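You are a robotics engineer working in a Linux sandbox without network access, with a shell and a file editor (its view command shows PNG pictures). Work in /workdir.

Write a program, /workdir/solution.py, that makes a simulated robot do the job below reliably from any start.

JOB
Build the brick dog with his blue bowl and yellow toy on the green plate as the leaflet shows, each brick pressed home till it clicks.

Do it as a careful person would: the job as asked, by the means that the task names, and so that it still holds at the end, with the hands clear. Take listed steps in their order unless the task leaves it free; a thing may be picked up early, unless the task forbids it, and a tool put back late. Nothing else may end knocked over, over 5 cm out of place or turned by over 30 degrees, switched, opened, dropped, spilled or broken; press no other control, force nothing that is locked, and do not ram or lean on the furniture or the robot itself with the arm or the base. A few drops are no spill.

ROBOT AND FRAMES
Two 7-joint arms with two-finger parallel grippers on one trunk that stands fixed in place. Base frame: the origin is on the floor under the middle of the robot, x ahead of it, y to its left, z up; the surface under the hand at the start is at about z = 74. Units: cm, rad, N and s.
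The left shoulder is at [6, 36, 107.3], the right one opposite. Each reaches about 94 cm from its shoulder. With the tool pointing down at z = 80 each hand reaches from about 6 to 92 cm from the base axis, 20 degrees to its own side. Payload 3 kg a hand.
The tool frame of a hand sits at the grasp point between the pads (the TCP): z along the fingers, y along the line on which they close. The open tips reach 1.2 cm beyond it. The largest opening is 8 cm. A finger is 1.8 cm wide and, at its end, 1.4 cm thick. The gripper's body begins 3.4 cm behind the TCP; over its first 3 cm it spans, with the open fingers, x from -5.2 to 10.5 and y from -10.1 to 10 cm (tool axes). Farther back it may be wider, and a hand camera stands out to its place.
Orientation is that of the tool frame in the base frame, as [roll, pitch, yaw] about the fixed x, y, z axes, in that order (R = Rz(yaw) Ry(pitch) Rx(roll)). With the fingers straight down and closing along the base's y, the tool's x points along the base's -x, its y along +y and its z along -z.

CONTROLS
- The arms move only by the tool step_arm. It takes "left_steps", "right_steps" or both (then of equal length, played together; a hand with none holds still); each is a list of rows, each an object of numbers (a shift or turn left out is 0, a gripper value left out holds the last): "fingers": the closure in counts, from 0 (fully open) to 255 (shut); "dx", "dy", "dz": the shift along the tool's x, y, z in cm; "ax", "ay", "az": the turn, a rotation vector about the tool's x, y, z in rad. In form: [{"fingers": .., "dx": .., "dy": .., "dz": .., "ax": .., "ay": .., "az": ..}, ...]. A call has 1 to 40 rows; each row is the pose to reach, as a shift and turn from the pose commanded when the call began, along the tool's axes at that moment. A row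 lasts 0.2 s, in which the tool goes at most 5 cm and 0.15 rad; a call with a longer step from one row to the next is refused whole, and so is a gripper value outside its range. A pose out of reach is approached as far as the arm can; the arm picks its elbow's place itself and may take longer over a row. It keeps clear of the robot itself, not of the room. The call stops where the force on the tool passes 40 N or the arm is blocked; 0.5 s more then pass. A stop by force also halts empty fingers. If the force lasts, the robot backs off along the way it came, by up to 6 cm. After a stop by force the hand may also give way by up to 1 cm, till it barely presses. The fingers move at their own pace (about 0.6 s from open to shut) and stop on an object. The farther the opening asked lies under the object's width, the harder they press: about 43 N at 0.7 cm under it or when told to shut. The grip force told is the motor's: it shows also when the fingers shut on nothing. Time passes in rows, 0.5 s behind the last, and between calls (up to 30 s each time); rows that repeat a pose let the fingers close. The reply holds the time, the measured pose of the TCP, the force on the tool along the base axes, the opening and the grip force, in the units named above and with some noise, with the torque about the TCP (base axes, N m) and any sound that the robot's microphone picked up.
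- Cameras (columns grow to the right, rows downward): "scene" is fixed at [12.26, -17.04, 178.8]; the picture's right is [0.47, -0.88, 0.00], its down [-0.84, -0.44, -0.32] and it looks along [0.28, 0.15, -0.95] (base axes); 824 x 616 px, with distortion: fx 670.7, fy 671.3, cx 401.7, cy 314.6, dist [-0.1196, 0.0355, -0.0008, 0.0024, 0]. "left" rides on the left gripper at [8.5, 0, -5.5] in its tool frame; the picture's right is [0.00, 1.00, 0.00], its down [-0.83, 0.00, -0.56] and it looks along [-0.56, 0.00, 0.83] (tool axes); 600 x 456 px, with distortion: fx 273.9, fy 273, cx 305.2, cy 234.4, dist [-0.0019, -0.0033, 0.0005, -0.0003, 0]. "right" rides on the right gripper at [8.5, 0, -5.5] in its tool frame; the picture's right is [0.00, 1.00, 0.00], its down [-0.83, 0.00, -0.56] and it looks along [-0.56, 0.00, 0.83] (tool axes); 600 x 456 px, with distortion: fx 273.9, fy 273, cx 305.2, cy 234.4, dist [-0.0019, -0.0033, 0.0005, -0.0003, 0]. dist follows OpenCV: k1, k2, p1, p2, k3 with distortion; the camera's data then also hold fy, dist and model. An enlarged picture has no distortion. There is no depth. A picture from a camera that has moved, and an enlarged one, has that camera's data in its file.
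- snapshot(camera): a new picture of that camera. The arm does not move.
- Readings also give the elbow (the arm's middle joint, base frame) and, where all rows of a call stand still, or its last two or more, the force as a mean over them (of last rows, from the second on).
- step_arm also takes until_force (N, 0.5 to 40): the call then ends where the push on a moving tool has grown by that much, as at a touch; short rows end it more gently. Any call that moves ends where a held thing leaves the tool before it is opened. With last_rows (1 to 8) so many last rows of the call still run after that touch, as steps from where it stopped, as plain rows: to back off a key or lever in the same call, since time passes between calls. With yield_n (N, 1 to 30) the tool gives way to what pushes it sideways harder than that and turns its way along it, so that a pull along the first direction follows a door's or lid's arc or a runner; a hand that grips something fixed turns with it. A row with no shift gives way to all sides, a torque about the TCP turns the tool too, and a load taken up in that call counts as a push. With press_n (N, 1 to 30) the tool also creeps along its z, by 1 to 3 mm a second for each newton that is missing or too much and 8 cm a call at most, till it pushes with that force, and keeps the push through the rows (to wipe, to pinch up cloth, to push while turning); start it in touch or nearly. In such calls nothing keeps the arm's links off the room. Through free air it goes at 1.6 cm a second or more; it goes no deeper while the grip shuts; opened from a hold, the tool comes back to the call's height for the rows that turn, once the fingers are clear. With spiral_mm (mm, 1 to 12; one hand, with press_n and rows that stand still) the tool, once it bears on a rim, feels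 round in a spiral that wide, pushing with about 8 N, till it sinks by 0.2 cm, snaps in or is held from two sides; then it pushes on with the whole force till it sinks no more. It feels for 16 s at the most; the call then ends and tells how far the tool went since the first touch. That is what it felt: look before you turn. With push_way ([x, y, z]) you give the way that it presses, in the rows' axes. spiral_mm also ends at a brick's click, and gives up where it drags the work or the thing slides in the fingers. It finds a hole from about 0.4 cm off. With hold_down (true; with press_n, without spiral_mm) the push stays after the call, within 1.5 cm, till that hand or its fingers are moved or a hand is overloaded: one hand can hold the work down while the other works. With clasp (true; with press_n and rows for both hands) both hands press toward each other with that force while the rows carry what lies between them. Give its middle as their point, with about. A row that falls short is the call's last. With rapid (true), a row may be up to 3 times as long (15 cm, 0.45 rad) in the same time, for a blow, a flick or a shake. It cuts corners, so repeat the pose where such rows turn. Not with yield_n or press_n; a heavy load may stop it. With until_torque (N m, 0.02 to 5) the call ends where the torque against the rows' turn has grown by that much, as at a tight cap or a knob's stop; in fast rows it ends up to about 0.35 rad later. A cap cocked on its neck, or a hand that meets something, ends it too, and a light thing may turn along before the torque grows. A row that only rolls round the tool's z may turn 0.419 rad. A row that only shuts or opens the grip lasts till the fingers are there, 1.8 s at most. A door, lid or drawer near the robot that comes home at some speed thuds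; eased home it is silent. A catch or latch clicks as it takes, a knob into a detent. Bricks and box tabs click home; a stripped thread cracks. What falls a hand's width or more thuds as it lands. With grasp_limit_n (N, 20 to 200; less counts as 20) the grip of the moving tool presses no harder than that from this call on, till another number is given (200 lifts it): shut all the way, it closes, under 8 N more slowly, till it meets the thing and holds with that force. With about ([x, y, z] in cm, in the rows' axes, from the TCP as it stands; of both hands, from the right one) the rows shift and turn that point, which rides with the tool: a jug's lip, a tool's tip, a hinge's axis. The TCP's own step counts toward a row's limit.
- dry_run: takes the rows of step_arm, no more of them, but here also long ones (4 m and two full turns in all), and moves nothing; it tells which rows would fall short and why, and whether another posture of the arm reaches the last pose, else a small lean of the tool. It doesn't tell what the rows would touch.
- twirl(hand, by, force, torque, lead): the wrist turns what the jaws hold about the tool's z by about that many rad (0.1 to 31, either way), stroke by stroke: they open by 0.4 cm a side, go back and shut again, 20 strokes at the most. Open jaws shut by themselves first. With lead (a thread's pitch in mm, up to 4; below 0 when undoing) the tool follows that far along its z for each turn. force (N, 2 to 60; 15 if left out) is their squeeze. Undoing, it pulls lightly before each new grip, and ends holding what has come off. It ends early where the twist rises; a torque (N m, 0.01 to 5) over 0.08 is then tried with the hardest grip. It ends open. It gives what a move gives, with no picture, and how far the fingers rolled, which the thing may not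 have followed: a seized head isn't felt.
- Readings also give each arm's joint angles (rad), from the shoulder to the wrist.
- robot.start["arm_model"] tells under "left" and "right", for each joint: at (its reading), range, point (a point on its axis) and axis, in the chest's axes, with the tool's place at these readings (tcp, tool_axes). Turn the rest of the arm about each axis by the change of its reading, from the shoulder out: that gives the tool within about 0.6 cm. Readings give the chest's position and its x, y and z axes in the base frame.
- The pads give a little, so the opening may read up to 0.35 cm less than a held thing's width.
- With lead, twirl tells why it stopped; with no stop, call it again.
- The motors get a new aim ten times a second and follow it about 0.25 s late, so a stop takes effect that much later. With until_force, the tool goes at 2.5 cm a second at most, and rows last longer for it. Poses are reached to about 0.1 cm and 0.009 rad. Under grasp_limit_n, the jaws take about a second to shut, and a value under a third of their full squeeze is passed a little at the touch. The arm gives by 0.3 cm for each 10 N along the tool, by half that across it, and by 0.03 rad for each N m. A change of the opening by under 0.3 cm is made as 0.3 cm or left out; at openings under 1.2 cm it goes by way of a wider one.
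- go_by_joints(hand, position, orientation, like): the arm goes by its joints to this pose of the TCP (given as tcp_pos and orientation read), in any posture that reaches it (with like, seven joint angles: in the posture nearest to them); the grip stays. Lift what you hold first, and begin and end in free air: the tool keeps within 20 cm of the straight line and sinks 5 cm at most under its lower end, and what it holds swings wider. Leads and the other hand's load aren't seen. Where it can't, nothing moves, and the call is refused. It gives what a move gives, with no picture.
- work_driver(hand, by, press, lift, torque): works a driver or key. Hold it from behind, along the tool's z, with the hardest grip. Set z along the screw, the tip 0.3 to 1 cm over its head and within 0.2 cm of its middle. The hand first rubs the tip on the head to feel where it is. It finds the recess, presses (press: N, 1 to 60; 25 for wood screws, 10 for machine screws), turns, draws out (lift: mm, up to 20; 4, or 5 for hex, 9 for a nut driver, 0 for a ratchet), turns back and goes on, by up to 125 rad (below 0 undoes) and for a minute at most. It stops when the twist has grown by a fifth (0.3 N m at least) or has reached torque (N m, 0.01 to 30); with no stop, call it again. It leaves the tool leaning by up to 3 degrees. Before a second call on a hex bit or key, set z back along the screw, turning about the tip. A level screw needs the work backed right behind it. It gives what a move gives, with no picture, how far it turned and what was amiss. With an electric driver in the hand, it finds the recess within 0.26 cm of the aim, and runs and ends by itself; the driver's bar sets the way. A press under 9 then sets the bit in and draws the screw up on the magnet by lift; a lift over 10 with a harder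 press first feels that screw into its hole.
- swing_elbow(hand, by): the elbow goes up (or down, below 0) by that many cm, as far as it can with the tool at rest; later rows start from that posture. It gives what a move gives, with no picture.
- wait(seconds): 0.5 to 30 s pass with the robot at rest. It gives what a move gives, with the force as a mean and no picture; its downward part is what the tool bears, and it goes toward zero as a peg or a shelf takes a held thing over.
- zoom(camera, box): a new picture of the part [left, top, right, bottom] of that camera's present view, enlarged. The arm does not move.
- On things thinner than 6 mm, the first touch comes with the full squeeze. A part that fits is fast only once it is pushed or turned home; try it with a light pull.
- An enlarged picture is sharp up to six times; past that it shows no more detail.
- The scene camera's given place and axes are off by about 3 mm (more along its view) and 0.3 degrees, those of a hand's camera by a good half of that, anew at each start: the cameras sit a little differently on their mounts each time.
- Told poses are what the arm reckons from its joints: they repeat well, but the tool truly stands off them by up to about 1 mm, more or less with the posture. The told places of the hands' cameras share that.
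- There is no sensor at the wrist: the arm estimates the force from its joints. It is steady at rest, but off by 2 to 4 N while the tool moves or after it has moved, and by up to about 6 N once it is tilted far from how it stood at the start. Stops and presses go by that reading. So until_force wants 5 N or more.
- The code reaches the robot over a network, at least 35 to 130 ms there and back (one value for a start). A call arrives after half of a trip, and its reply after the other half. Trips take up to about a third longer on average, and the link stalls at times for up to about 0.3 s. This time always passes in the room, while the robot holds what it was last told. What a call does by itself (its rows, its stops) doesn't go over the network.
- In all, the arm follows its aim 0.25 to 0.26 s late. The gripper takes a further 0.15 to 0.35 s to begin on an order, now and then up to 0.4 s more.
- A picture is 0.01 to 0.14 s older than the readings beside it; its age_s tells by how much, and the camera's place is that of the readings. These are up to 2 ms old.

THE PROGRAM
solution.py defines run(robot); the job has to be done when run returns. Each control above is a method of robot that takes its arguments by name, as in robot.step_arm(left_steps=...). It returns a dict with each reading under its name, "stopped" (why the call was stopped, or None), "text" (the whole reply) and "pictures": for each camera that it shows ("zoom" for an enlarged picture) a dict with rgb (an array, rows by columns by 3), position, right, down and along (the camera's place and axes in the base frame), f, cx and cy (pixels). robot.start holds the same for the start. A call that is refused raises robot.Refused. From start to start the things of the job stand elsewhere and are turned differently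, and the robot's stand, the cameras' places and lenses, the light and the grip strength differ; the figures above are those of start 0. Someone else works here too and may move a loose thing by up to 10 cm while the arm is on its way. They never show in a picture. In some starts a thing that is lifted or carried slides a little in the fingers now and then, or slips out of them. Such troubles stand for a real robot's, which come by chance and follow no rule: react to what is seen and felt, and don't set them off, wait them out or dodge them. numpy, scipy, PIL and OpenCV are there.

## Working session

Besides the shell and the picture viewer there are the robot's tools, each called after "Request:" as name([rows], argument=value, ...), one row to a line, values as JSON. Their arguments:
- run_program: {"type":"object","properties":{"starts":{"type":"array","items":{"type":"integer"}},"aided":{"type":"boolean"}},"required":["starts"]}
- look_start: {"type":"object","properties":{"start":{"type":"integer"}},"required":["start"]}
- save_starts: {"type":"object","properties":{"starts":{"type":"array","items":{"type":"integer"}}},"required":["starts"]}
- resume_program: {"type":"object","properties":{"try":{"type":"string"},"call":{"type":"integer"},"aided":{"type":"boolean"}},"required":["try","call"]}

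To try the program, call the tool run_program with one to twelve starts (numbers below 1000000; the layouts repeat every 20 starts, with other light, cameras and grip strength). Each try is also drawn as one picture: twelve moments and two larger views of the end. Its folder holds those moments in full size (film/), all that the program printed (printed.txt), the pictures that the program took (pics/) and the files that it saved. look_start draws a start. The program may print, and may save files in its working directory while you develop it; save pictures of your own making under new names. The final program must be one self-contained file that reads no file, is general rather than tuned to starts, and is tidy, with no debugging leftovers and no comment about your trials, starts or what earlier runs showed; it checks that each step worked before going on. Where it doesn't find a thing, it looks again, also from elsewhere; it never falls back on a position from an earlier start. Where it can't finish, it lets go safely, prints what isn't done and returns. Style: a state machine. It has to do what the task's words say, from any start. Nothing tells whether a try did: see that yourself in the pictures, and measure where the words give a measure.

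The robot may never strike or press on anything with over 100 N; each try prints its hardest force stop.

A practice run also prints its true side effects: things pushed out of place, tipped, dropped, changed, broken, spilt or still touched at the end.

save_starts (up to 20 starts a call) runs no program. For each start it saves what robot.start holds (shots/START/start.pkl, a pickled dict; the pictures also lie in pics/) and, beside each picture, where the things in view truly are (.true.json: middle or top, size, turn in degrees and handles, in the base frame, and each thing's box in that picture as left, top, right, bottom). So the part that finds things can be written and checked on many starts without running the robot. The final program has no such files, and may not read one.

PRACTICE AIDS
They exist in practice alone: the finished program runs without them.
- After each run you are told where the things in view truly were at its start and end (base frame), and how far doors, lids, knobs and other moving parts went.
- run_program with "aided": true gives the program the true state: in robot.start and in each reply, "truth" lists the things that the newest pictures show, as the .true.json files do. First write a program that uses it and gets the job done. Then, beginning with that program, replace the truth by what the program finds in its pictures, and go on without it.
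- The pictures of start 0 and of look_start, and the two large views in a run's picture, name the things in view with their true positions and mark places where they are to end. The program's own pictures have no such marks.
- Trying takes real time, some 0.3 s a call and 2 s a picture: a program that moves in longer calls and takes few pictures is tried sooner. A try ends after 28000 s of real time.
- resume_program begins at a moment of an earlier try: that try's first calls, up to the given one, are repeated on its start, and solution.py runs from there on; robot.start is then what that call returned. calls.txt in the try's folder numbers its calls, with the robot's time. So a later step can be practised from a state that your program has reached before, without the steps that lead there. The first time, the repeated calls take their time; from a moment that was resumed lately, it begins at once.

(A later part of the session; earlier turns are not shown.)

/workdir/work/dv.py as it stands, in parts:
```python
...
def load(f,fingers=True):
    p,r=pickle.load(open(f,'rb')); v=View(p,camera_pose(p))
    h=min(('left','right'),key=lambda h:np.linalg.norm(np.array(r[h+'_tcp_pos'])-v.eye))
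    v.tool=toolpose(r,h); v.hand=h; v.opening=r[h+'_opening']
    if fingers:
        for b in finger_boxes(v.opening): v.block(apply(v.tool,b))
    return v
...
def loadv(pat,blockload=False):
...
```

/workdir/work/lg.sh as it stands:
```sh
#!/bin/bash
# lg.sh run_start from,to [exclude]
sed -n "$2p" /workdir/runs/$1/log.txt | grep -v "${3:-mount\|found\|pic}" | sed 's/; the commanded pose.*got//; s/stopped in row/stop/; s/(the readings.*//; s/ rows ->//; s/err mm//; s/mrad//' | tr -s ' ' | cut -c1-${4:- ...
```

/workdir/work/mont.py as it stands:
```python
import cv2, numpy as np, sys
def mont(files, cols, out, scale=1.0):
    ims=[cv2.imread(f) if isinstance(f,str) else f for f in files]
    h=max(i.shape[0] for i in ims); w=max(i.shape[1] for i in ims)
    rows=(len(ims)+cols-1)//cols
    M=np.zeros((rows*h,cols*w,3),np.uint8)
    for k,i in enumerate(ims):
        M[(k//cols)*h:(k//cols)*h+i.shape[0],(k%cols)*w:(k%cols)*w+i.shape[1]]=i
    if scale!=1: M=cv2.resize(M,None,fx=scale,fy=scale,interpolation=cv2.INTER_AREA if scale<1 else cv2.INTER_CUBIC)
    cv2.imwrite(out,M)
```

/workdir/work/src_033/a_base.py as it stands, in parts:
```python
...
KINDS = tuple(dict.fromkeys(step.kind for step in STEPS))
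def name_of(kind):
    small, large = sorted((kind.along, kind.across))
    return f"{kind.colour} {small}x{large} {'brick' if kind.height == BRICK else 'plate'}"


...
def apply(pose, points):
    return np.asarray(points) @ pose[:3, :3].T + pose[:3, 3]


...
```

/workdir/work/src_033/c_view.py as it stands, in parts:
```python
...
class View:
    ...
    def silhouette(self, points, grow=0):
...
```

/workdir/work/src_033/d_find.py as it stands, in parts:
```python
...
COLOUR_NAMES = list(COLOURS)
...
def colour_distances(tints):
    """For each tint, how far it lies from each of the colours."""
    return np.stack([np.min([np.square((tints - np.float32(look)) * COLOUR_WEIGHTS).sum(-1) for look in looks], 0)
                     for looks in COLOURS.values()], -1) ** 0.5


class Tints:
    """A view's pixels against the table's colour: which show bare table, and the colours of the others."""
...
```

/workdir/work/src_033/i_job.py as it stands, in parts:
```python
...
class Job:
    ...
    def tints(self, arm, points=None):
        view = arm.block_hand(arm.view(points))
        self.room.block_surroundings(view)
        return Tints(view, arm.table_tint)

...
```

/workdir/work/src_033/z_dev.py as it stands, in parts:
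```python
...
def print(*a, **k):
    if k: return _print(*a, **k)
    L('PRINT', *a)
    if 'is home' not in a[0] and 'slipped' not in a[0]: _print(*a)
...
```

```bash
cd /workdir && grep -c UNWIND runs/033_start*/log.txt | tr '\n' ' '; echo; grep -E "^ *[0-9.]+ +r [0-9]+ rows|UNWIND|^ *[0-9.]+ (APPROACH|CARRY|GRASP)" runs/033_start42/log.txt | sed 's/err mm.* o / o /; s/rows ->//' | tr -s ' ' | awk '$3>=8 || /UNWIND/ {print}' | grep -v -E "APPROACH|GRASP|CARRY" | cut -c1-110 | head -90
```

```text
runs/033_start40/log.txt:1 runs/033_start41/log.txt:2 runs/033_start42/log.txt:3 runs/033_start43/log.txt:2 runs/033_start44/log.txt:0 runs/033_start45/log.txt:2 runs/033_start47/log.txt:2 runs/033_start51/log.txt:3 runs/033_start52/log.txt:2 runs/033_start53/log.txt:3 runs/033_start56/log.txt:4 runs/033_start57/log.txt:2 
 5.7 r 9 [ 36. -54. 108.] h-0 o 8.0 j-0.3/-0.2/-0.4 
 12.0 r 11 [ 36. -18. 108.] h-0 o 8.0 j0.3/0.2/0.3 
 16.3 r 11 [ 36. -54. 108.] h-0 o 8.0 j-0.3/-0.2/-0.4 
 36.0 UNWIND left [-0.475, -0.632, -0.059, 2.642, -0.038, 1.133, -0.508]
 45.1 r 16 [ 45.95 -23.53 85. ] h110 o 8.0 j-0.2/0.0/-1.6 
 53.5 r 25 [ 44.79 -19.91 85.01] h-70 o 8.0 j-0.3/0.1/1.6 
 58.8 r 13 [ 36. -18. 108.] h-0 o 8.0 j-0.4/-0.3/0.8 
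 74.1 r 11 [ 36. -54. 108.] h-0 o 8.0 j-0.9/-0.7/0.1 
 83.3 r 15 [ 32. -16.5 82.86] h101 o 4.8 j-1.6/-0.8/-0.6 
 88.0 r 15 [ 36. -54. 108.] h-0 o 4.8 j-0.8/-0.7/0.0 
 91.5 r 14 [ 31.96 -16.45 82.86] h11 o 4.8 j-0.7/-0.1/0.5 
 110.3 r 11 [ 40.36 -25.83 76.66] h40 o 3.08 j-0.2/0.8/-1.0 
 129.4 r 8 [ 47.75 -19.5 82.44] h40 o 3.08 j-0.6/0.4/-0.6 
 138.9 r 11 [ 47.75 -19.53 76.66] h40 o 3.08 j-0.4/0.7/-0.8 
 165.2 r 11 [ 53.53 -18.92 76.8 ] h40 o 3.06 j-0.4/0.6/-0.8 
 175.5 r 13 [ 32.57 -56.36 82.86] h-8 o 4.76 j-1.3/-0.2/-0.4 
 179.0 r 10 [ 36. -54. 108.] h-0 o 4.76 j-0.6/-0.5/-0.1 
 182.7 r 11 [ 32.47 -56.39 81.86] h-8 o 4.76 j-2.0/-0.4/-0.2 
 193.0 r 11 [ 36. -54. 108.] h-0 o 3.06 j-0.7/-0.5/-0.1 
 196.5 r 14 [ 49.4 -14.15 82.52] h40 o 3.06 j-0.5/0.4/-0.5 
 206.0 r 11 [ 49.41 -14.15 76.79] h40 o 3.06 j-0.3/0.5/-0.6 
 233.4 r 11 [ 49.48 -14.06 78.09] h41 o 3.06 j-0.4/0.5/-0.6 
 242.8 r 10 [ 62.49 -42.06 82.34] h-19 o 4.76 j-0.7/0.6/-0.2 
 289.0 r 10 [ 44.38 -22.74 83.85] h41 o 3.06 j-0.6/0.2/-0.5 
 298.8 r 11 [ 44.37 -22.77 78.11] h41 o 3.06 j-0.4/0.6/-0.8 
 308.6 r 9 [ 60.62 -25.86 82.86] h-19 o 7.96 j-0.7/0.6/0.1 
 320.7 r 16 [ 57.25 -27.04 80.76] h90 o 6.28 j-0.3/0.3/-1.6 
 330.4 r 13 [ 57.24 -27.01 82.86] h-180 o 4.78 j-0.1/0.0/-3.0 
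 343.3 r 19 [ 42. -24.82 84.96] h41 o 3.08 j-0.7/-0.0/-0.4 
 352.9 r 11 [ 42.03 -24.8 79.21] h41 o 3.08 j-0.4/0.6/-0.8 
 362.9 r 8 [ 35.83 -48.9 82.86] h70 o 4.78 j-1.2/-0.4/-1.4 
 367.3 r 14 [ 36. -54. 108.] h-0 o 4.78 j-0.5/-0.4/-0.2 
 371.0 r 14 [ 32.47 -47.47 81.86] h70 o 4.78 j-1.2/-0.6/-1.2 
 374.6 r 14 [ 36. -54. 108.] h-0 o 4.78 j-0.5/-0.4/-0.2 
 378.5 r 16 [ 35.82 -48.93 82.86] h-110 o 4.78 j-0.3/-0.1/1.5 
 394.3 r 16 [ 36. -54. 108.] h-0 o 3.08 j0.5/0.3/-0.8 
 397.8 r 12 [ 45.45 -21.74 84.97] h41 o 3.08 j2.0/0.5/-0.7 
 407.4 r 11 [ 45.43 -21.86 79.16] h41 o 3.08 j2.4/0.9/-1.0 
 417.8 r 12 [ 36. -54. 108.] h-0 o 4.08 j0.5/0.3/-0.8 
 422.2 r 16 [52.62 -0. 82.86] h42 o 4.78 j2.4/0.7/-0.5 
 427.8 r 16 [ 36. -54. 108.] h-0 o 4.78 j2.3/-0.8/0.1 
 427.8 UNWIND right [-0.208, -0.663, -0.302, 2.642, -0.201, 1.148, -0.37]
 437.4 r 16 [52.41 -0.11 81.86] h42 o 4.78 j0.1/-0.1/0.0 
 456.3 r 11 [ 47.87 -19.69 79.24] h41 o 3.08 j0.1/-0.1/-0.3 
 466.0 r 8 [46.18 6.4 82.34] h33 o 4.78 j0.1/-0.1/0.3 
 476.2 r 9 [ 43.2 -23.77 86.48] h41 o 3.06 j0.1/0.0/-0.4 
 485.9 r 11 [ 43.19 -23.79 80.72] h41 o 3.06 j0.1/-0.1/-0.3 
 495.9 r 9 [ 37.8 -42.7 82.34] h-16 o 4.76 j-0.1/0.0/0.1 
 511.4 r 12 [ 36. -54. 108.] h-0 o 3.06 j0.5/0.3/-0.8 
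 514.9 r 11 [ 48. -19.57 86.46] h41 o 3.06 j2.0/0.5/-0.7 
 525.2 r 11 [ 48.02 -19.64 80.64] h41 o 3.06 j2.3/0.8/-0.9 
 536.6 r 11 [ 36. -54. 108.] h-0 o 4.06 j0.5/0.3/-0.8 
 543.1 r 24 [34.88 23.62 82.86] h147 o 4.76 j0.8/-0.8/-1.0 
 555.0 r 16 [ 40.25 -26.49 86.8 ] h42 o 3.08 j0.9/0.3/-0.7 
 564.6 r 11 [ 40.3 -26.4 81.06] h42 o 3.08 j0.7/-0.4/-0.1 
 574.6 r 11 [ 36. -54. 108.] h-0 o 4.08 j0.4/0.3/-0.8 
 579.9 r 20 [38.9 15.64 82.86] h46 o 4.78 j2.4/0.7/-0.2 
 585.9 r 20 [ 36. -54. 108.] h-0 o 4.78 j0.4/0.2/-0.8 
 591.2 r 20 [38.77 15.51 81.86] h46 o 4.78 j2.5/0.7/-0.2 
 603.5 r 20 [ 36. -54. 108.] h-0 o 3.06 j2.3/-0.8/0.1 
 621.3 r 76 [ 35.87 -54.07 74. ] h-0 o 3.06 j1.1/-1.6/0.5 stopped in row 13 (right hand): the force on the too
 626.4 r 10 [ 36. -54. 108.] h-0 o 4.06 j2.2/-0.8/0.1 
 626.4 UNWIND right [-0.206, -0.661, -0.302, 2.641, -0.202, 1.15, -0.363]
```

```bash
cd /workdir/work && n=$(grep -n "SURVEY [1-9]" ../runs/033_start43/log.txt | head -1 | cut -d: -f1); ./lg.sh 033_start43 $((n-14)),$((n+2)) "mount" 150; echo ----45; ./lg.sh 033_start45 330,352; echo ----44; ./lg.sh 033_start44 185,228
```

```text
 622.1 l 1 [45.78 5.51 75.86] h-73 [-0.4 -0.1 -0. ] [-1 2 2] F [-0.9, 0.1, 0.0] o 3.1 j-0.3/0.5/-1.0 
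 623.6 l 4 [45.78 5.54 79.86] h-72 [-0.2 -0.3 0.1] [-2 2 3] F [-0.3, 1.1, -2.6] o 3.1 j-0.4/0.4/-0.9 
 623.6 pic v178_16_GRASP_z
 623.6 load mm[ 0.7 -0.1 -0.1] [ 0 -1 0] sup 0.87 in hand [0.07 0.01 1.87]
 623.6 CARRY 16 black 1x2 brick
 626.0 l 8 [47.25 -8.97 91.44] h-107 [-0.6 0.2 0.2] [ 2 -4 -4] F [-0.8, 1.2, -3.0] o 3.1 j-0.4/0.2/-1.2 
 626.0 pic v179_16_CARRY
 626.0 model [46.59 -11.25 73.97 y73.3] mm[-0.4 -0.4 -0. ] [0 1 0] sup 0.71
 626.0 found ('[46.59 -11.25 73.97 y73.3]', 'agree 0.87')
 626.0 pic v180_16_CARRY_z
 626.0 model [46.19 -11.19 73.98 y62.4] mm[-3.6 -6.6 -0.2] [ 0 0 13] sup 0.28
 626.0 model [45.55 -11.68 74.00 y62.6] mm[-2.5 -3.2 -0. ] [ 0 0 16] sup 0.28
 626.0 found None
 626.0 SURVEY 16 black 1x2 brick
 632.6 l 19 [ 36. 54. 108.] h-0 [0.1 1. 0.4] [2 0 6] F [-0.9, -1.1, -1.8] o 3.1 j-0.6/-0.5/-0.1 
 634.1 r 4 [ 36. -54. 108.] h-0 [-0.6 0.4 -0.1] [2 2 1] F [-0.6, 0.2, -1.2] o 4.12 j0.3/0.2/-0.7 
----45
 226.8 PRINT 5 of 17: the orange 2x2 plate is home.
 226.8 model [49.52 -8.96 74.00 y73.0] mm[-0.6 -0.5 0.2] [-1 1 5] sup 0.87
 226.8 CHOOSE 5 brown 2x8 plate
 226.8 plan right brown 2x8 plate cost 0.1 ready True cpu 0.0
 226.8 APPROACH 5 brown 2x8 plate
 230.8 r 14 [ 58.36 -48.12 82.34] h-16 [ 0.6 -0.7 0.6] [-2 1 4] F [-1.9, -0.9, -0.1] o 4.78 j-0.0/0.0/0.0 
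 230.8 + brown 2x8 plate [58.37 -48.08 73.98 y163.7] 0.91 
 230.8 GRASP 5 brown 2x8 plate
 233.6 r 3 [ 58.37 -48.08 78.34] h-16 [0.1 0.5 0. ] [-2 1 1] F [-0.4, -2.1, 1.6] o 4.78 j-0.0/0.0/0.0 
 235.7 r 7 [ 58.37 -48.08 75.34] h-16 [-0.3 0.2 -9.5] [-1 1 1] F [0.5, -1.6, 1.6] o 4.78 j-0.0/0.0/0.0 stop 7 (right hand): the force o
 236.5 r 1 [ 58.41 -48.07 76.29] h-16 [ 1.1 -0.3 -0.2] [-1 0 0] F [0.2, -1.8, 1.8] o 4.75 j-0.0/0.0/0.0 
 237.7 r 3 [ 58.37 -48.08 81.34] h-16 [ 0.6 -0.4 0.6] [-2 0 1] F [-0.8, -1.3, 2.0] o 4.78 j-0.0/0.0/0.0 
 237.7 APPROACH 5 brown 2x8 plate
 239.2 r 4 [ 58.37 -48.08 82.34] h-16 [-0.5 0.3 0.8] [-2 1 1] F [0.3, -1.5, 1.1] o 4.78 j-0.0/0.0/0.0 
 239.2 + lump [13.45 6.73] [62.34 -51.85 74.00 y0.0] 0.00 
 239.2 + brown 2x8 plate [62.37 -52.28 74.00 y162.5] 0.88 
 239.2 model [49.52 -8.96 74.00 y73.0] mm[0. 0. 0.] [0 0 0] sup 0.00
 239.2 fallen? brown 2x8 plate None
----44
 141.5 model [55.91 2.92 73.98 y-93.5] mm[ 0.2 0.5 -0.1] [ 0 -1 -4] sup 0.82
 141.5 ALIGN 1 white 2x2 brick
 141.5 load mm[-0.2 -0. 0.1] [ 0 -1 1] sup 0.91 in hand [-0.05 0. 1.82]
 143.3 r 4 [55.71 -0.32 79.55] h86 [ 0.3 0.4 -0.3] [ 3 -2 -2] F [1.5, -2.6, -1.7] o 3.09 j-0.1/0.1/-1.0 
 144.9 r 5 [55.71 -0.32 77.55] h86 [ 1.1 -0.3 0.4] [ 3 -2 0] F [2.2, -2.5, 0.6] o 3.09 j-0.1/0.2/-1.0 until
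 144.9 load mm[-0. -0. 0.] [ 0 -1 0] sup 0.91 in hand [-0.05 0. 1.81]
 144.9 model [55.90 2.87 74.02 y-93.3] mm[ 0.5 -0.1 0.2] [-1 1 3] sup 0.74
 144.9 PRESS 1 white 2x2 brick
 146.7 r 3 [55.71 -0.37 77.16] h87 [ 0.2 -0.1 0.1] [-3 4 0] F [1.3, -2.6, 0.4] o 3.09 j-0.1/0.2/-1.0 
 148.0 r 3 [55.71 -0.37 76.71] h87 [-0.2 -0. -0.7] [-3 2 0] F [1.1, -3.4, 2.8] o 3.09 j-0.1/0.2/-1.0 
 150.8 r 11 [55.71 -0.37 76.68] h87 [-0.3 -0.4 -0.9] [-1 2 0] F [1.5, -2.2, 2.5] o 3.09 j-0.1/0.2/-1.0 
 152.4 r 5 [55.55 -0.48 75.98] h87 [-1.4 -1.5 -5. ] [3 1 0] F [3.1, -2.2, 10.1] o 3.09 j-0.1/0.2/-1.0 click 
 153.5 r 2 [55.71 -0.37 76.45] h87 [-0.2 0.2 -0.4] [2 1 2] F [1.1, -2.1, 0.6] o 3.09 j-0.1/0.2/-1.0 
 154.5 r 1 [55.71 -0.37 76.45] h87 [-0.2 0.2 -0.3] [-1 1 0] F [1.0, -1.9, -0.1] o 4.11 j-0.1/0.2/-1.0 
 155.9 r 4 [55.71 -0.36 83.46] h87 [-0.2 0.5 0.4] [0 1 0] F [1.8, -1.4, 0.4] o 4.11 j-0.2/0.1/-1.0 
 155.9 VERIFY 1 white 2x2 brick
 155.9 model [55.89 2.87 73.97 y-93.3] mm[ 0. -0.1 -0.5] [ 1 -3 -1] sup 0.74
 155.9 PRINT 2 of 17: the white 2x2 brick is home.
 155.9 model [55.89 2.87 73.97 y-93.3] mm[ 0. -0.1 -0.4] [ 2 -2 -1] sup 0.78
 155.9 CHOOSE 2 yellow 2x2 brick
 155.9 SEARCH 2 yellow 2x2 brick
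 159.1 r 10 [68.03 0.6 86. ] h23 [-0.1 -0.3 0.3] [1 0 0] F [0.5, -1.9, -1.0] o 4.11 j-0.4/0.3/-0.0 
 159.1 + yellow 2x2 brick [70.09 2.08 73.99 y44.5] 0.92 
 159.1 CHOOSE 2 yellow 2x2 brick
 159.1 plan left yellow 2x2 brick cost 8.6 ready True cpu 0.1
 159.1 APPROACH 2 yellow 2x2 brick
 164.1 r 18 [ 36. -54. 108.] h-0 [-0.1 0.5 -0.3] [4 0 1] F [0.7, -3.0, -0.4] o 4.11 j-0.7/-0.5/-0.1 
 168.6 l 18 [70.09 2.08 82.86] h-46 [ 0.4 -1.3 1.5] [2 5 3] F [0.2, -1.8, -0.5] o 4.81 j0.5/-0.4/-0.1 
 168.6 + yellow 2x2 brick [70.08 2.06 74.01 y44.7] 0.94 
 168.6 GRASP 2 yellow 2x2 brick
```

```bash
cd /workdir/work && grep -E "^ *[0-9.]+ [A-Z_]+ |  \+ |fallen|things|MOVED" ../runs/033_start47/log.txt | tr -s ' ' | cut -c1-150 | grep -v -E "ALIGN|PRESS|VERIFY|PRINT|CHOOSE" | sed -n '1,110p'
```

```text
 0.0 SURVEY 0 white 2x2 brick
 11.9 CALIBRATE 0 white 2x2 brick
 51.6 TAKE_STOCK 0 white 2x2 brick
 59.3 + black 1x2 plate [43.95 6.90 73.99 y178.9] 0.84 
 59.3 + white 2x2 brick [47.09 -18.68 73.99 y76.3] 0.96 
 59.3 + brown 2x2 brick [48.13 7.47 73.99 y90.8] 0.92 
 59.3 + lump [3.5 2.86] [51.17 -32.71 74.00 y0.0] 0.00 
 59.3 + brown 2x2 brick [53.60 19.97 73.98 y15.2] 0.89 
 59.3 + brown 1x2 brick [55.94 30.94 73.99 y105.7] 0.92 
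 59.3 + black 1x2 brick [57.62 2.33 73.99 y69.4] 0.87 
 59.3 + white 2x2 brick [59.66 -28.71 74.00 y17.0] 0.92 
 59.3 + white 1x2 plate [60.09 -17.17 74.00 y95.0] 0.95 
 59.3 + beige 2x3 brick [66.70 2.85 74.01 y55.6] 0.93 
 59.3 + yellow 2x2 brick [67.36 -22.77 74.01 y85.0] 0.91 
 59.3 + orange 2x2 plate [68.78 -17.22 74.02 y51.7] 0.93 
 59.3 + black 2x2 plate [70.32 24.69 74.00 y10.8] 0.88 
 59.3 + lump [6.1 6.22] [76.85 -29.84 74.00 y0.0] 0.00 
 59.3 + red 2x2 plate [44.34 -46.73 73.98 y13.7] 0.80 
 59.3 + brown 2x4 brick [49.19 -34.27 73.96 y14.9] 0.90 
 59.3 + white 2x2 brick [54.02 -40.35 74.00 y63.0] 0.94 
 59.3 + brown 2x8 plate [61.36 -54.45 73.97 y160.8] 0.83 
 59.3 + black 2x2 plate [70.30 24.89 73.99 y11.0] 0.79 
 76.5 things Counter({'white 2x2 brick': 3, 'brown 2x2 brick': 2, 'black 1x2 plate': 1, 'brown 1x2 brick': 1, 'black 1x2 brick': 1, 'white 1x2 plate':
 76.5 APPROACH 0 white 2x2 brick
 82.4 + lump [2.18 8.71] [37.95 -21.07 74.00 y0.0] 0.00 
 82.4 + white 2x2 brick [47.02 -18.71 74.02 y76.4] 0.97 
 82.4 GRASP 0 white 2x2 brick
 89.1 CARRY 0 white 2x2 brick
 107.6 APPROACH 1 white 2x2 brick
 111.0 + white 2x2 brick [59.51 -28.70 74.03 y17.0] 0.97 
 111.0 GRASP 1 white 2x2 brick
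 118.7 APPROACH 1 white 2x2 brick
 120.1 + beige 2x3 brick [49.86 -34.16 74.00 y15.0] 0.72 
 120.1 + white 2x2 brick [55.14 -33.31 74.02 y54.4] 0.93 
 120.1 fallen? white 2x2 brick None
 120.1 APPROACH 1 white 2x2 brick
 124.3 + beige 2x3 brick [48.33 -34.53 74.00 y14.9] 0.73 
 124.3 + white 2x2 brick [53.95 -40.46 74.02 y62.9] 0.95 
 124.3 GRASP 1 white 2x2 brick
 131.7 CARRY 1 white 2x2 brick
 149.2 APPROACH 2 yellow 2x2 brick
 153.3 + yellow 2x2 brick [67.23 -22.74 74.02 y85.2] 0.86 
 153.3 GRASP 2 yellow 2x2 brick
 160.5 CARRY 2 yellow 2x2 brick
 177.8 SEARCH 3 blue 2x2 brick
 179.8 + black 1x2 brick [57.53 2.34 73.96 y69.4] 0.71 
 179.8 + beige 2x3 brick [66.58 2.86 74.02 y55.8] 0.97 
 179.8 fallen? blue 2x2 brick None
 179.8 SEARCH 3 blue 2x2 brick
 185.4 + blue 2x2 brick [76.06 -29.00 73.98 y11.6] 0.94 
 185.4 + blue 2x2 brick [76.06 -29.00 73.98 y11.7] 0.93 
 185.4 APPROACH 3 blue 2x2 brick
 187.2 + blue 2x2 brick [76.05 -29.01 73.97 y11.5] 0.94 
 187.2 GRASP 3 blue 2x2 brick
 193.9 CARRY 3 blue 2x2 brick
 210.9 APPROACH 4 orange 2x2 plate
 213.6 + orange 2x2 plate [68.65 -17.22 74.03 y51.6] 0.93 
 213.6 GRASP 4 orange 2x2 plate
 220.4 CARRY 4 orange 2x2 plate
 236.0 APPROACH 5 brown 2x8 plate
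 240.2 + brown 2x8 plate [61.26 -54.61 73.98 y160.7] 0.84 
 240.2 GRASP 5 brown 2x8 plate
 247.7 CARRY 5 brown 2x8 plate
 265.6 SEARCH 6 brown 2x4 brick
 269.0 + brown 2x4 brick [49.05 -34.35 73.99 y14.9] 0.93 
 269.0 APPROACH 6 brown 2x4 brick
 272.8 + brown 2x4 brick [49.10 -34.33 74.01 y14.8] 0.91 
 272.8 GRASP 6 brown 2x4 brick
 280.4 CARRY 6 brown 2x4 brick
 301.6 APPROACH 7 white 2x2 brick
 304.3 + white 2x2 brick [55.13 -33.34 74.00 y54.2] 0.95 
 304.3 GRASP 7 white 2x2 brick
 311.2 CARRY 7 white 2x2 brick
 327.5 APPROACH 8 brown 2x2 brick
 330.0 + brown 2x2 brick [48.00 7.43 73.99 y0.7] 0.81 
 330.0 GRASP 8 brown 2x2 brick
 337.5 CARRY 8 brown 2x2 brick
 337.5 RECOVER 8 brown 2x2 brick
 342.4 + white 2x2 brick [52.85 1.28 73.97 y3.4] 0.51 
 342.4 + black 1x2 brick [57.48 2.28 74.00 y69.1] 0.75 
 342.4 fallen? brown 2x2 brick None
 342.4 + lump [7.82 8.53] [41.43 -37.78 74.00 y0.0] 0.00 
 342.4 SCAN 8 brown 2x2 brick
 352.3 + lump [1.41 6.94] [38.37 -13.83 74.00 y0.0] 0.00 
 352.3 + lump [4.99 5.88] [39.23 -5.65 74.00 y0.0] 0.00 
 352.3 + black 1x2 plate [43.81 6.97 74.01 y178.9] 0.76 
 352.3 fallen? brown 2x2 brick ('[53.37 -0.99 78.12 y4.8]', 'up[-0.06 0.2 -0.98]', '0.59')
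 352.3 + brown 2x2 brick [53.37 -0.99 78.12 y4.8] 0.59 TUMBLED up[-0.06 0.2 -0.98] 
 352.3 APPROACH 8 brown 2x2 brick
 364.7 + lump [ 5.96 23.86] [39.85 10.46 74.00 y0.0] 0.00 
 364.7 + brown 2x2 brick [53.50 19.94 73.98 y15.6] 0.89 
 364.7 GRASP 8 brown 2x2 brick
 371.8 CARRY 8 brown 2x2 brick
 389.1 APPROACH 9 black 2x2 plate
 392.1 + black 2x2 plate [70.14 24.71 73.97 y10.8] 0.85 
 392.1 GRASP 9 black 2x2 plate
 398.8 CARRY 9 black 2x2 plate
 415.5 APPROACH 10 red 2x2 plate
 424.7 + red 2x2 plate [44.25 -46.80 74.00 y13.5] 0.93 
 424.7 GRASP 10 red 2x2 plate
 431.2 CARRY 10 red 2x2 plate
 449.2 APPROACH 11 brown 1x2 brick
 457.2 + lump [1.5 2.85] [38.43 24.42 74.00 y0.0] 0.00 
 457.2 + brown 1x2 brick [55.85 30.87 73.96 y105.7] 0.96 
 457.2 GRASP 11 brown 1x2 brick
 464.2 CARRY 11 brown 1x2 brick
 482.4 APPROACH 12 beige 2x3 brick
 484.9 + beige 2x3 brick [66.55 2.87 74.00 y55.8] 0.96 
 484.9 GRASP 12 beige 2x3 brick
 492.0 CARRY 12 beige 2x3 brick
```

```bash
cd /workdir/work && cat sh.py; grep -E "pic" ../runs/033_start47/log.txt | awk '$1==120.1 || $1==342.4 || $1==352.3 || $1==124.3 {print $1,$3}' | tr '\n' ' '; grep -n -A12 "SEARCH 15" ../runs/033_start47/log.txt | cut -c1-140
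```

```text
# usage: sh.py cols scale run:n,n,n ...
from dv import *
pats=[f'{a.split(":")[0]}/v{int(n):03d}_' for a in sys.argv[3:] for n in a.split(':')[1].split(',')]
show(pats,int(sys.argv[1]),float(sys.argv[2]))
120.1 v044_1_APPROACH 120.1 v045_1_APPROACH_z 120.1 v046_1_APPROACH_z 124.3 v047_1_APPROACH 124.3 v048_1_APPROACH_z 124.3 v049_1_APPROACH_z 342.4 v115_8_RECOVER 342.4 v116_8_RECOVER_z 352.3 v117_8_SCAN 352.3 v118_8_SCAN_z 352.3 v119_8_SCAN_z 890: 574.5 SEARCH 15 brown 2x2 brick
891- 578.3     r 9 rows -> [52.16 -3.57 86.  ] h68 err mm[-0.3  0.1  0.4] mrad[2 0 0] F [-0.5, 0.4, -0.2] o 4.1 j-0.3/0.2/-0.7    
892- 578.3     pic v176_15_SEARCH
893- 578.3     pic v177_15_SEARCH_z
894- 578.3     + black 1x2 brick [57.53 2.40 73.95 y69.6] 0.87  
895- 578.3     + brown 2x2 brick [52.89 1.36 73.98 y3.6] 0.83  
896- 578.3 CHOOSE 15 brown 2x2 brick
897- 578.3     plan left brown 2x2 brick cost 20.6 ready False cpu 0.1
898- 578.3 APPROACH 15 brown 2x2 brick
899- 583.3     r 15 rows -> [ 36. -54. 108.] h-0 err mm[ 0.6 -0.1 -0.2] mrad[-3  0  1] F [-0.9, 1.3, -0.6] o 4.1 j-0.6/-0.4/-0.2    
900- 587.3     l 17 rows -> [52.89  1.36 82.86] h-104 err mm[ 0.  -0.6  0.4] mrad[0 0 1] F [-3.1, -0.6, -1.2] o 5.5 j0.6/-0.5/-0.8    
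901- 587.3     pic v178_15_APPROACH
902- 587.3     pic v179_15_APPROACH_z
```

```bash
cd /workdir/work && python sh.py 3 0.8 033_start47:44,45,48,115,116,119
```

```text
(no output)
```

View /workdir/work/m0.png

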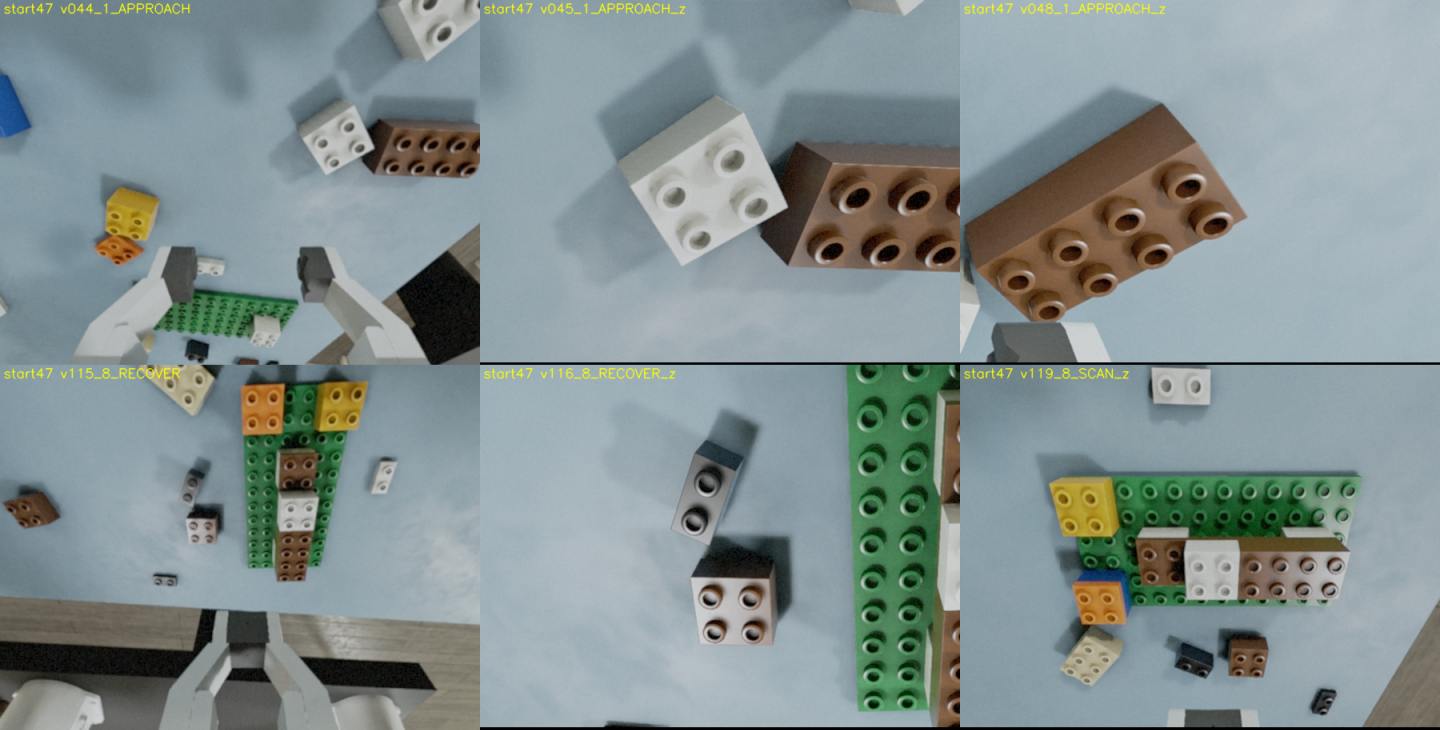

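```bash
cd /workdir/work && ./lg.sh 033_start40 114,146 "mount\|found\|pic"; echo ---53; ./lg.sh 033_start53 516,552; echo ---56; ./lg.sh 033_start56 218,246
```

```text
 88.5 load mm[0. 0. 0.] [-1 0 0] sup 0.92 in hand [0.03 0.01 1.81]
 90.2 r 4 [ 42.09 -26.09 79.54] h94 [ 0.5 -0.6 0.4] [-1 0 -5] F [-0.5, 0.8, 2.0] o 3.09 j-0.5/0.6/-1.8 
 91.7 r 5 [ 42.09 -26.09 77.54] h94 [-0.5 -0.4 -0.3] [-1 0 -5] F [-0.8, 0.3, 1.9] o 3.09 j-0.4/0.7/-1.9 until
 91.7 load mm[-0.1 -0. 0. ] [0 0 0] sup 0.92 in hand [0.04 0. 1.8 ]
 91.7 model [41.62 -19.74 74.05 y94.4] mm[ 0. -0.2 0.6] [-1 -2 1] sup 0.86
 91.7 PRESS 0 white 2x2 brick
 93.1 r 3 [ 42.11 -26.08 77.19] h94 [-0.1 -0.1 0.4] [-2 1 -5] F [-1.2, 1.3, 0.9] o 3.09 j-0.3/0.7/-1.9 
 94.2 r 3 [ 42.11 -26.08 76.74] h94 [-0.9 -0.4 -1.5] [5 0 2] F [-1.8, 0.7, 9.0] o 3.09 j-0.3/0.7/-1.9 
 97.0 r 11 [ 42.11 -26.08 76.79] h94 [-0.5 -0.4 -0.9] [ 6 -2 3] F [0.1, 1.1, 4.2] o 3.09 j-0.3/0.7/-1.9 
 98.1 r 3 [ 42. -26.11 76.4 ] h94 [-0.7 -1.5 -4.8] [ 8 -2 1] F [-1.8, 1.1, 17.2] o 3.09 j-0.3/0.7/-1.9 
 99.1 r 2 [ 41.97 -26.12 76.27] h94 [-0.8 -1.7 -6.1] [10 -2 1] F [1.2, -0.1, 19.5] o 3.09 j-0.3/0.7/-1.9 
 100.0 r 2 [ 42.11 -26.08 76.85] h94 [-0.4 -0.3 -0.3] [ 5 -2 3] F [-0.7, 0.4, 1.3] o 3.09 j-0.3/0.7/-1.9 
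 100.0 RESEAT 0 white 2x2 brick
 100.0 load mm[-0. -0. 0.] [ 0 -1 0] sup 0.91 in hand [0.04 0. 1.8 ]
 100.0 model [41.77 -19.75 74.03 y94.8] mm[-0.2 -1.5 -0.2] [0 1 6] sup 0.87
 101.8 r 4 [ 42.11 -26.08 77.35] h94 [-0.1 -0. 0.1] [ 5 -2 3] F [-0.9, 0.0, 0.1] o 3.09 j-0.3/0.7/-1.9 
 101.8 PRESS 0 white 2x2 brick
 103.2 r 3 [ 42.3 -26.07 77.16] h95 [-0.4 -0.4 -0.1] [-3 1 -2] F [-1.3, 2.2, 0.9] o 3.09 j-0.3/0.7/-1.9 
 104.3 r 3 [ 42.3 -26.07 76.71] h95 [-0.7 -0.5 -1.7] [1 2 0] F [-1.2, 2.5, 6.4] o 3.09 j-0.3/0.7/-1.9 
 107.0 r 11 [ 42.3 -26.07 76.78] h95 [-0.4 -0.4 -0.2] [-1 2 0] F [-0.3, 0.6, 0.2] o 3.09 j-0.3/0.7/-1.9 
 108.4 r 4 [ 42.18 -26.1 76.31] h95 [-0.6 -1.4 -3.6] [6 1 0] F [0.1, -0.6, 10.3] o 3.09 j-0.3/0.8/-1.9 
 109.3 r 2 [ 42.18 -26.1 76.18] h95 [-0.5 -1.4 -3. ] [6 1 0] F [1.3, -0.9, 10.4] o 3.09 j-0.3/0.8/-2.0 
 110.3 r 2 [ 42.18 -26.1 75.99] h95 [-0.4 -1.5 -4.5] [ 2 -1 -2] F [-2.1, 1.1, 15.2] o 3.09 j-0.3/0.8/-2.0 click 
 111.2 r 2 [ 42.3 -26.07 76.41] h95 [-0.1 -0.1 -0.3] [ 2 -1 -2] F [-2.0, 0.1, 4.1] o 3.09 j-0.3/0.8/-2.0 
 112.3 r 1 [ 42.3 -26.07 76.41] h95 [-0.2 0.1 0.7] [ 2 -1 -2] F [-0.4, 0.9, 1.4] o 4.08 j-0.3/0.8/-2.0 
---53
 447.7 l 4 [ 43.12 -15.64 82.12] h14 [-0.2 0.6 -0.2] [-4 1 -3] F [-2.1, 1.0, 1.6] o 3.1 j0.3/-0.3/1.4 
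 449.3 l 5 [ 43.12 -15.64 80.12] h14 [-0.4 -0.4 0. ] [-4 1 -3] F [1.2, 0.7, 3.4] o 3.1 j0.3/-0.3/1.4 until
 449.3 load mm[0.1 0. 0.1] [1 0 0] sup 0.86 in hand [ 0.03 -0.01 1.83]
 449.3 model [46.49 -14.77 74.04 y-165.9] mm[-0. -0.3 0.5] [1 3 0] sup 0.83
 449.3 PRESS 8 brown 2x2 brick
 451.3 l 4 [ 43.4 -15.54 79.76] h14 [-0.1 -0.3 -0. ] [ 1 -3 -2] F [-2.1, 1.5, 2.3] o 3.1 j0.3/-0.3/1.4 
 452.5 l 3 [ 43.4 -15.54 79.31] h14 [-0.3 -0.7 -1.2] [ 3 -3 -2] F [-2.5, 1.4, 4.8] o 3.1 j0.3/-0.3/1.4 
 455.3 l 11 [ 43.4 -15.54 79.33] h14 [-0.4 0.3 -0.4] [ 3 -3 -2] F [-0.2, 0.4, 4.0] o 3.1 j0.3/-0.3/1.4 
 457.0 l 5 [ 43.28 -15.37 78.55] h14 [-1.2 -1.7 -5.3] [ 4 -4 -2] F [2.6, 0.2, 12.2] o 3.1 j0.3/-0.3/1.4 
 458.2 l 3 [ 43.28 -15.37 78.26] h14 [-1.2 -1.8 -8.2] [ 3 -4 -2] F [1.6, 1.9, 17.8] o 3.1 j0.3/-0.3/1.4 
 459.5 l 3 [ 43.25 -15.33 78.05] h14 [ -1.4 -2.3 -10.2] [ 3 -3 -2] F [0.2, 1.5, 21.7] o 3.1 j0.3/-0.3/1.4 
 460.5 l 2 [ 43.4 -15.54 79.04] h14 [-0.4 0.1 -0.4] [ 3 -1 -2] F [0.8, 0.1, 5.2] o 3.1 j0.3/-0.3/1.4 
 460.5 RESEAT 8 brown 2x2 brick
 460.5 load mm[-0. 0. 0.1] [0 0 0] sup 0.88 in hand [ 0.03 -0. 1.82]
 460.5 model [46.55 -14.77 74.04 y-165.9] mm[-0.6 0.1 -0.1] [ 2 -1 1] sup 0.86
 462.2 l 1 [ 43.4 -15.54 79.04] h14 [-0.3 0.1 -0.2] [ 1 -1 -2] F [0.6, -0.4, 2.4] o 4.18 j0.3/-0.3/1.4 click 
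 463.7 l 4 [ 43.42 -15.53 86.05] h14 [0.3 0.1 0.3] [ 1 -1 -2] F [0.8, 2.4, 1.5] o 4.18 j0.3/-0.3/1.4 
 463.7 FIRM_UP 8 brown 2x2 brick
 465.2 l 2 [ 43.42 -15.53 85.77] h14 [ 0.1 -0.2 -0.2] [-2 -2 -2] F [0.3, 0.4, 1.8] o 0.0 j0.3/-0.3/1.4 
 467.1 l 6 [ 43.42 -15.53 81.77] h14 [ 0.6 -0.2 -0.4] [-2 -2 -2] F [-1.2, 1.4, 3.3] o 0.0 j0.3/-0.3/1.4 
 469.5 l 9 [ 43.31 -15.38 80.37] h14 [-0.8 -1.2 -4.9] [ 4 -3 -2] F [-1.6, 0.9, 11.8] o 0.0 j0.3/-0.3/1.4 
 470.8 l 3 [ 43.3 -15.36 80.04] h14 [-0.9 -1.4 -8.2] [ 4 -3 -2] F [-3.1, 3.5, 18.4] o 0.0 j0.3/-0.3/1.4 
 472.0 l 3 [ 43.27 -15.32 79.83] h14 [ -1. -1.9 -10.2] [ 6 -5 -2] F [-1.9, 3.1, 21.7] o 0.0 j0.3/-0.3/1.4 
 473.1 l 2 [ 43.42 -15.53 80.82] h14 [-0.2 0.4 -0.4] [ 0 -2 -2] F [-1.5, 1.5, 5.3] o 0.0 j0.3/-0.3/1.4 
 474.5 l 4 [ 43.42 -15.53 85.77] h14 [-0.2 0.2 0.4] [-2 -2 -2] F [-1.7, 0.0, -0.1] o 0.0 j0.3/-0.3/1.4 
 475.8 l 1 [ 43.43 -15.51 85.75] h14 [-0.1 0.1 0.2] [-1 -2 8] F [-0.5, 0.8, 0.7] o 4.09 j0.3/-0.3/1.3 
 475.8 VERIFY 8 brown 2x2 brick
 475.8 model [46.54 -14.76 73.99 y-165.9] mm[ 0.1 -0. -0.4] [-2 -2 -1] sup 0.74
 475.8 PRINT 9 of 17: the brown 2x2 brick is home.
---56
 164.2 r 4 [ 43.71 -12.21 79.53] h64 [ 0.3 -0.7 0. ] [ 0 4 -4] F [0.9, 2.6, -1.0] o 3.11 j0.8/-0.9/0.1 
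 165.8 r 5 [ 43.71 -12.21 77.53] h64 [-0.1 -0. 0. ] [ 0 4 -4] F [0.8, 0.2, -1.2] o 3.11 j0.7/-1.0/0.1 until
 165.8 load mm[-0.1 -0. 0. ] [0 0 0] sup 0.91 in hand [ 0.04 -0. 1.79]
 165.8 model [49.51 -18.65 73.98 y153.8] mm[-0.4 -0.1 -0.2] [-1 0 0] sup 0.88
 165.8 PRESS 2 yellow 2x2 brick
 167.4 r 4 [ 43.76 -12.22 77.11] h64 [-0.1 0.5 0. ] [ 0 5 -4] F [1.4, -1.0, 0.1] o 3.11 j0.7/-1.0/0.2 
 168.6 r 3 [ 43.76 -12.22 76.66] h64 [ 0.5 -0.1 -2.2] [-1 -1 3] F [-0.8, 0.7, 5.5] o 3.11 j0.7/-1.0/0.2 
 171.3 r 11 [ 43.76 -12.22 76.78] h64 [ 0. -0.9 -0.8] [-1 -1 3] F [0.9, 0.7, 1.3] o 3.11 j0.7/-1.0/0.2 
 172.7 r 4 [ 43.65 -12.28 76.28] h64 [-0.9 -1.4 -5.7] [ 0 -6 2] F [1.7, -0.2, 15.0] o 3.11 j0.7/-1.0/0.2 
 173.6 r 2 [ 43.62 -12.3 76.13] h64 [-1.3 -1.6 -7.2] [ 0 -6 2] F [1.4, -0.6, 18.1] o 3.11 j0.7/-1.0/0.2 
 174.6 r 2 [ 43.76 -12.22 76.82] h64 [ 0.5 -0.5 -0.5] [-2 -1 2] F [3.0, 0.5, 2.0] o 3.11 j0.7/-1.0/0.2 
 174.6 RESEAT 2 yellow 2x2 brick
 174.6 load mm[-0. 0. 0.] [0 0 0] sup 0.89 in hand [ 0.04 -0. 1.79]
 174.6 model [49.62 -18.48 74.02 y153.2] mm[-0.2 -2. 0.3] [ -1 0 -11] sup 0.87
 176.0 r 3 [ 43.76 -12.22 77.32] h64 [0.4 0.1 0.2] [-2 1 2] F [0.1, 1.7, -1.9] o 3.11 j0.7/-1.0/0.1 
 176.0 PRESS 2 yellow 2x2 brick
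 177.1 r 3 [ 43.94 -11.98 77.14] h63 [-0.6 -0.3 -0.3] [-1 2 0] F [-0.7, 1.4, -0.1] o 3.11 j0.7/-1.0/0.2 
 178.3 r 3 [ 43.94 -11.98 76.69] h63 [-0.1 -0.2 -0.8] [-1 2 0] F [-0.3, 1.5, 2.1] o 3.11 j0.7/-1.0/0.2 
 181.0 r 11 [ 43.94 -11.98 76.67] h63 [ 0.1 -0.5 -0.9] [0 2 0] F [0.9, 1.0, 2.5] o 3.08 j0.7/-1.0/0.2 
 182.4 r 4 [ 43.82 -12.06 76.18] h63 [-0.8 -0.7 -3.4] [ 2 0 -2] F [1.8, 0.1, 8.0] o 3.11 j0.7/-1.0/0.2 
 183.5 r 3 [ 43.82 -12.06 75.94] h63 [-0.9 -0.7 -5.1] [ 2 2 -2] F [0.5, 0.1, 13.3] o 3.08 j0.7/-1.0/0.2 click 
 184.5 r 2 [ 43.94 -11.98 76.42] h63 [ 0.3 0.2 -0.3] [ 0 2 -2] F [0.0, 2.4, -1.0] o 3.08 j0.7/-1.0/0.2 
```

```bash
cd /workdir/work && cat > t39.py <<'E'
from dv import *
rows=[]
for f in sorted(glob.glob('/workdir/runs/03[03]_start*/v*_GRASP_z.pkl')):
    v=loadv(f.split('/')[-2]+'/'+f.split('/')[-1][:4])
    if not v.load: continue
    k=v.load.kind
    twins=[o for o in KINDS if o[1:]==k[1:] and o!=k]
    if not twins: continue
    t=Tints(v,v.d['tint'])
    own=cv2.erode(v.silhouette(apply(v.tool,v.load.outline)),np.ones((21,21),np.uint8))>0
    own&=v.blocked==0
    if own.sum()<200: print('small',v.name); continue
    m=colour_distances(t.tints[own])
    cols=[k.colour]+[o.colour for o in twins]
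    idx=[COLOUR_NAMES.index(c) for c in cols]
    votes=np.bincount(m[:,idx].argmin(1),minlength=len(cols))/own.sum()
    rows.append((votes[0]-votes[1:].max(),v.name,name_of(k),cols[1+votes[1:].argmax()],votes[0],np.median(t.tints[own],0),t.table_tint))
rows.sort(key=lambda r:r[0])
print(len(rows))
for r in rows[:22]: print('%.2f'%r[0],*r[1:4],'%.2f'%r[4],np.round(r[5],2),np.round(r[6],2))
E
python t39.py
```

```text
333
0.14 start30 v229_14_GRASP_z black 1x2 plate white 0.57 [ 0.19 -0.05 -0.72] [-0.23  0.13  4.53]
0.22 start52 v153_14_GRASP_z black 1x2 plate white 0.61 [ 0.14 -0.04 -1.1 ] [-0.13  0.04  4.74]
0.31 start30 v234_14_GRASP_z black 1x2 plate white 0.65 [ 0.17 -0.02 -0.97] [-0.18  0.1   4.97]
0.32 start47 v180_15_GRASP_z brown 2x2 brick white 0.66 [ 0.44 -0.24 -1.27] [-0.14  0.02  5.16]
0.35 start29 v064_4_GRASP_z orange 2x2 plate red 0.66 [ 1.06 -0.7  -1.41] [-0.15  0.09  4.97]
0.38 start57 v046_1_GRASP_z white 2x2 brick brown 0.69 [ 0.26 -0.24 -0.17] [-0.12 -0.    4.8 ]
0.39 start45 v055_2_GRASP_z yellow 2x2 brick brown 0.69 [ 0.6  -1.21 -0.24] [-0.17  0.02  4.11]
0.44 start43 v074_4_GRASP_z orange 2x2 plate red 0.69 [ 1.01 -0.72 -1.59] [-0.16  0.09  5.24]
0.44 start25 v050_2_GRASP_z yellow 2x2 brick brown 0.69 [ 0.59 -1.22 -0.41] [-0.18  0.02  4.48]
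0.47 start53 v071_4_GRASP_z orange 2x2 plate red 0.73 [ 1.11 -1.   -1.17] [-0.14  0.03  4.88]
0.47 start38 v088_4_GRASP_z orange 2x2 plate red 0.72 [ 1.2  -0.95 -0.79] [-0.21  0.06  4.34]
0.48 start31 v182_14_GRASP_z black 1x2 plate white 0.74 [ 0.2  -0.08 -1.48] [-0.18  0.02  4.88]
0.50 start31 v065_4_GRASP_z orange 2x2 plate red 0.74 [ 1.18 -0.88 -0.87] [-0.17 -0.02  4.55]
0.50 start39 v062_4_GRASP_z orange 2x2 plate red 0.74 [ 1.16 -0.97 -0.92] [-0.15  0.03  4.68]
0.50 start31 v225_14_GRASP_z black 1x2 plate white 0.75 [ 0.19 -0.08 -1.48] [-0.18  0.02  4.91]
0.50 start35 v159_14_GRASP_z black 1x2 plate white 0.75 [ 0.16 -0.03 -1.17] [-0.19  0.05  4.57]
0.52 start56 v071_4_GRASP_z orange 2x2 plate red 0.74 [ 1.03 -0.76 -0.88] [-0.11  0.01  4.6 ]
0.52 start31 v218_14_GRASP_z black 1x2 plate white 0.76 [ 0.19 -0.08 -1.5 ] [-0.18  0.02  4.96]
0.53 start31 v200_14_GRASP_z black 1x2 plate white 0.76 [ 0.19 -0.07 -1.53] [-0.18  0.02  4.86]
0.53 start53 v055_2_GRASP_z yellow 2x2 brick brown 0.76 [ 0.66 -1.39 -0.72] [-0.19  0.03  4.29]
0.54 start51 v054_2_GRASP_z yellow 2x2 brick brown 0.76 [ 0.62 -1.53 -0.26] [-0.2   0.09  4.62]
0.54 start28 v049_2_GRASP_z yellow 2x2 brick brown 0.76 [ 0.55 -1.26 -1.16] [-0.13  0.07  5.11]
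```

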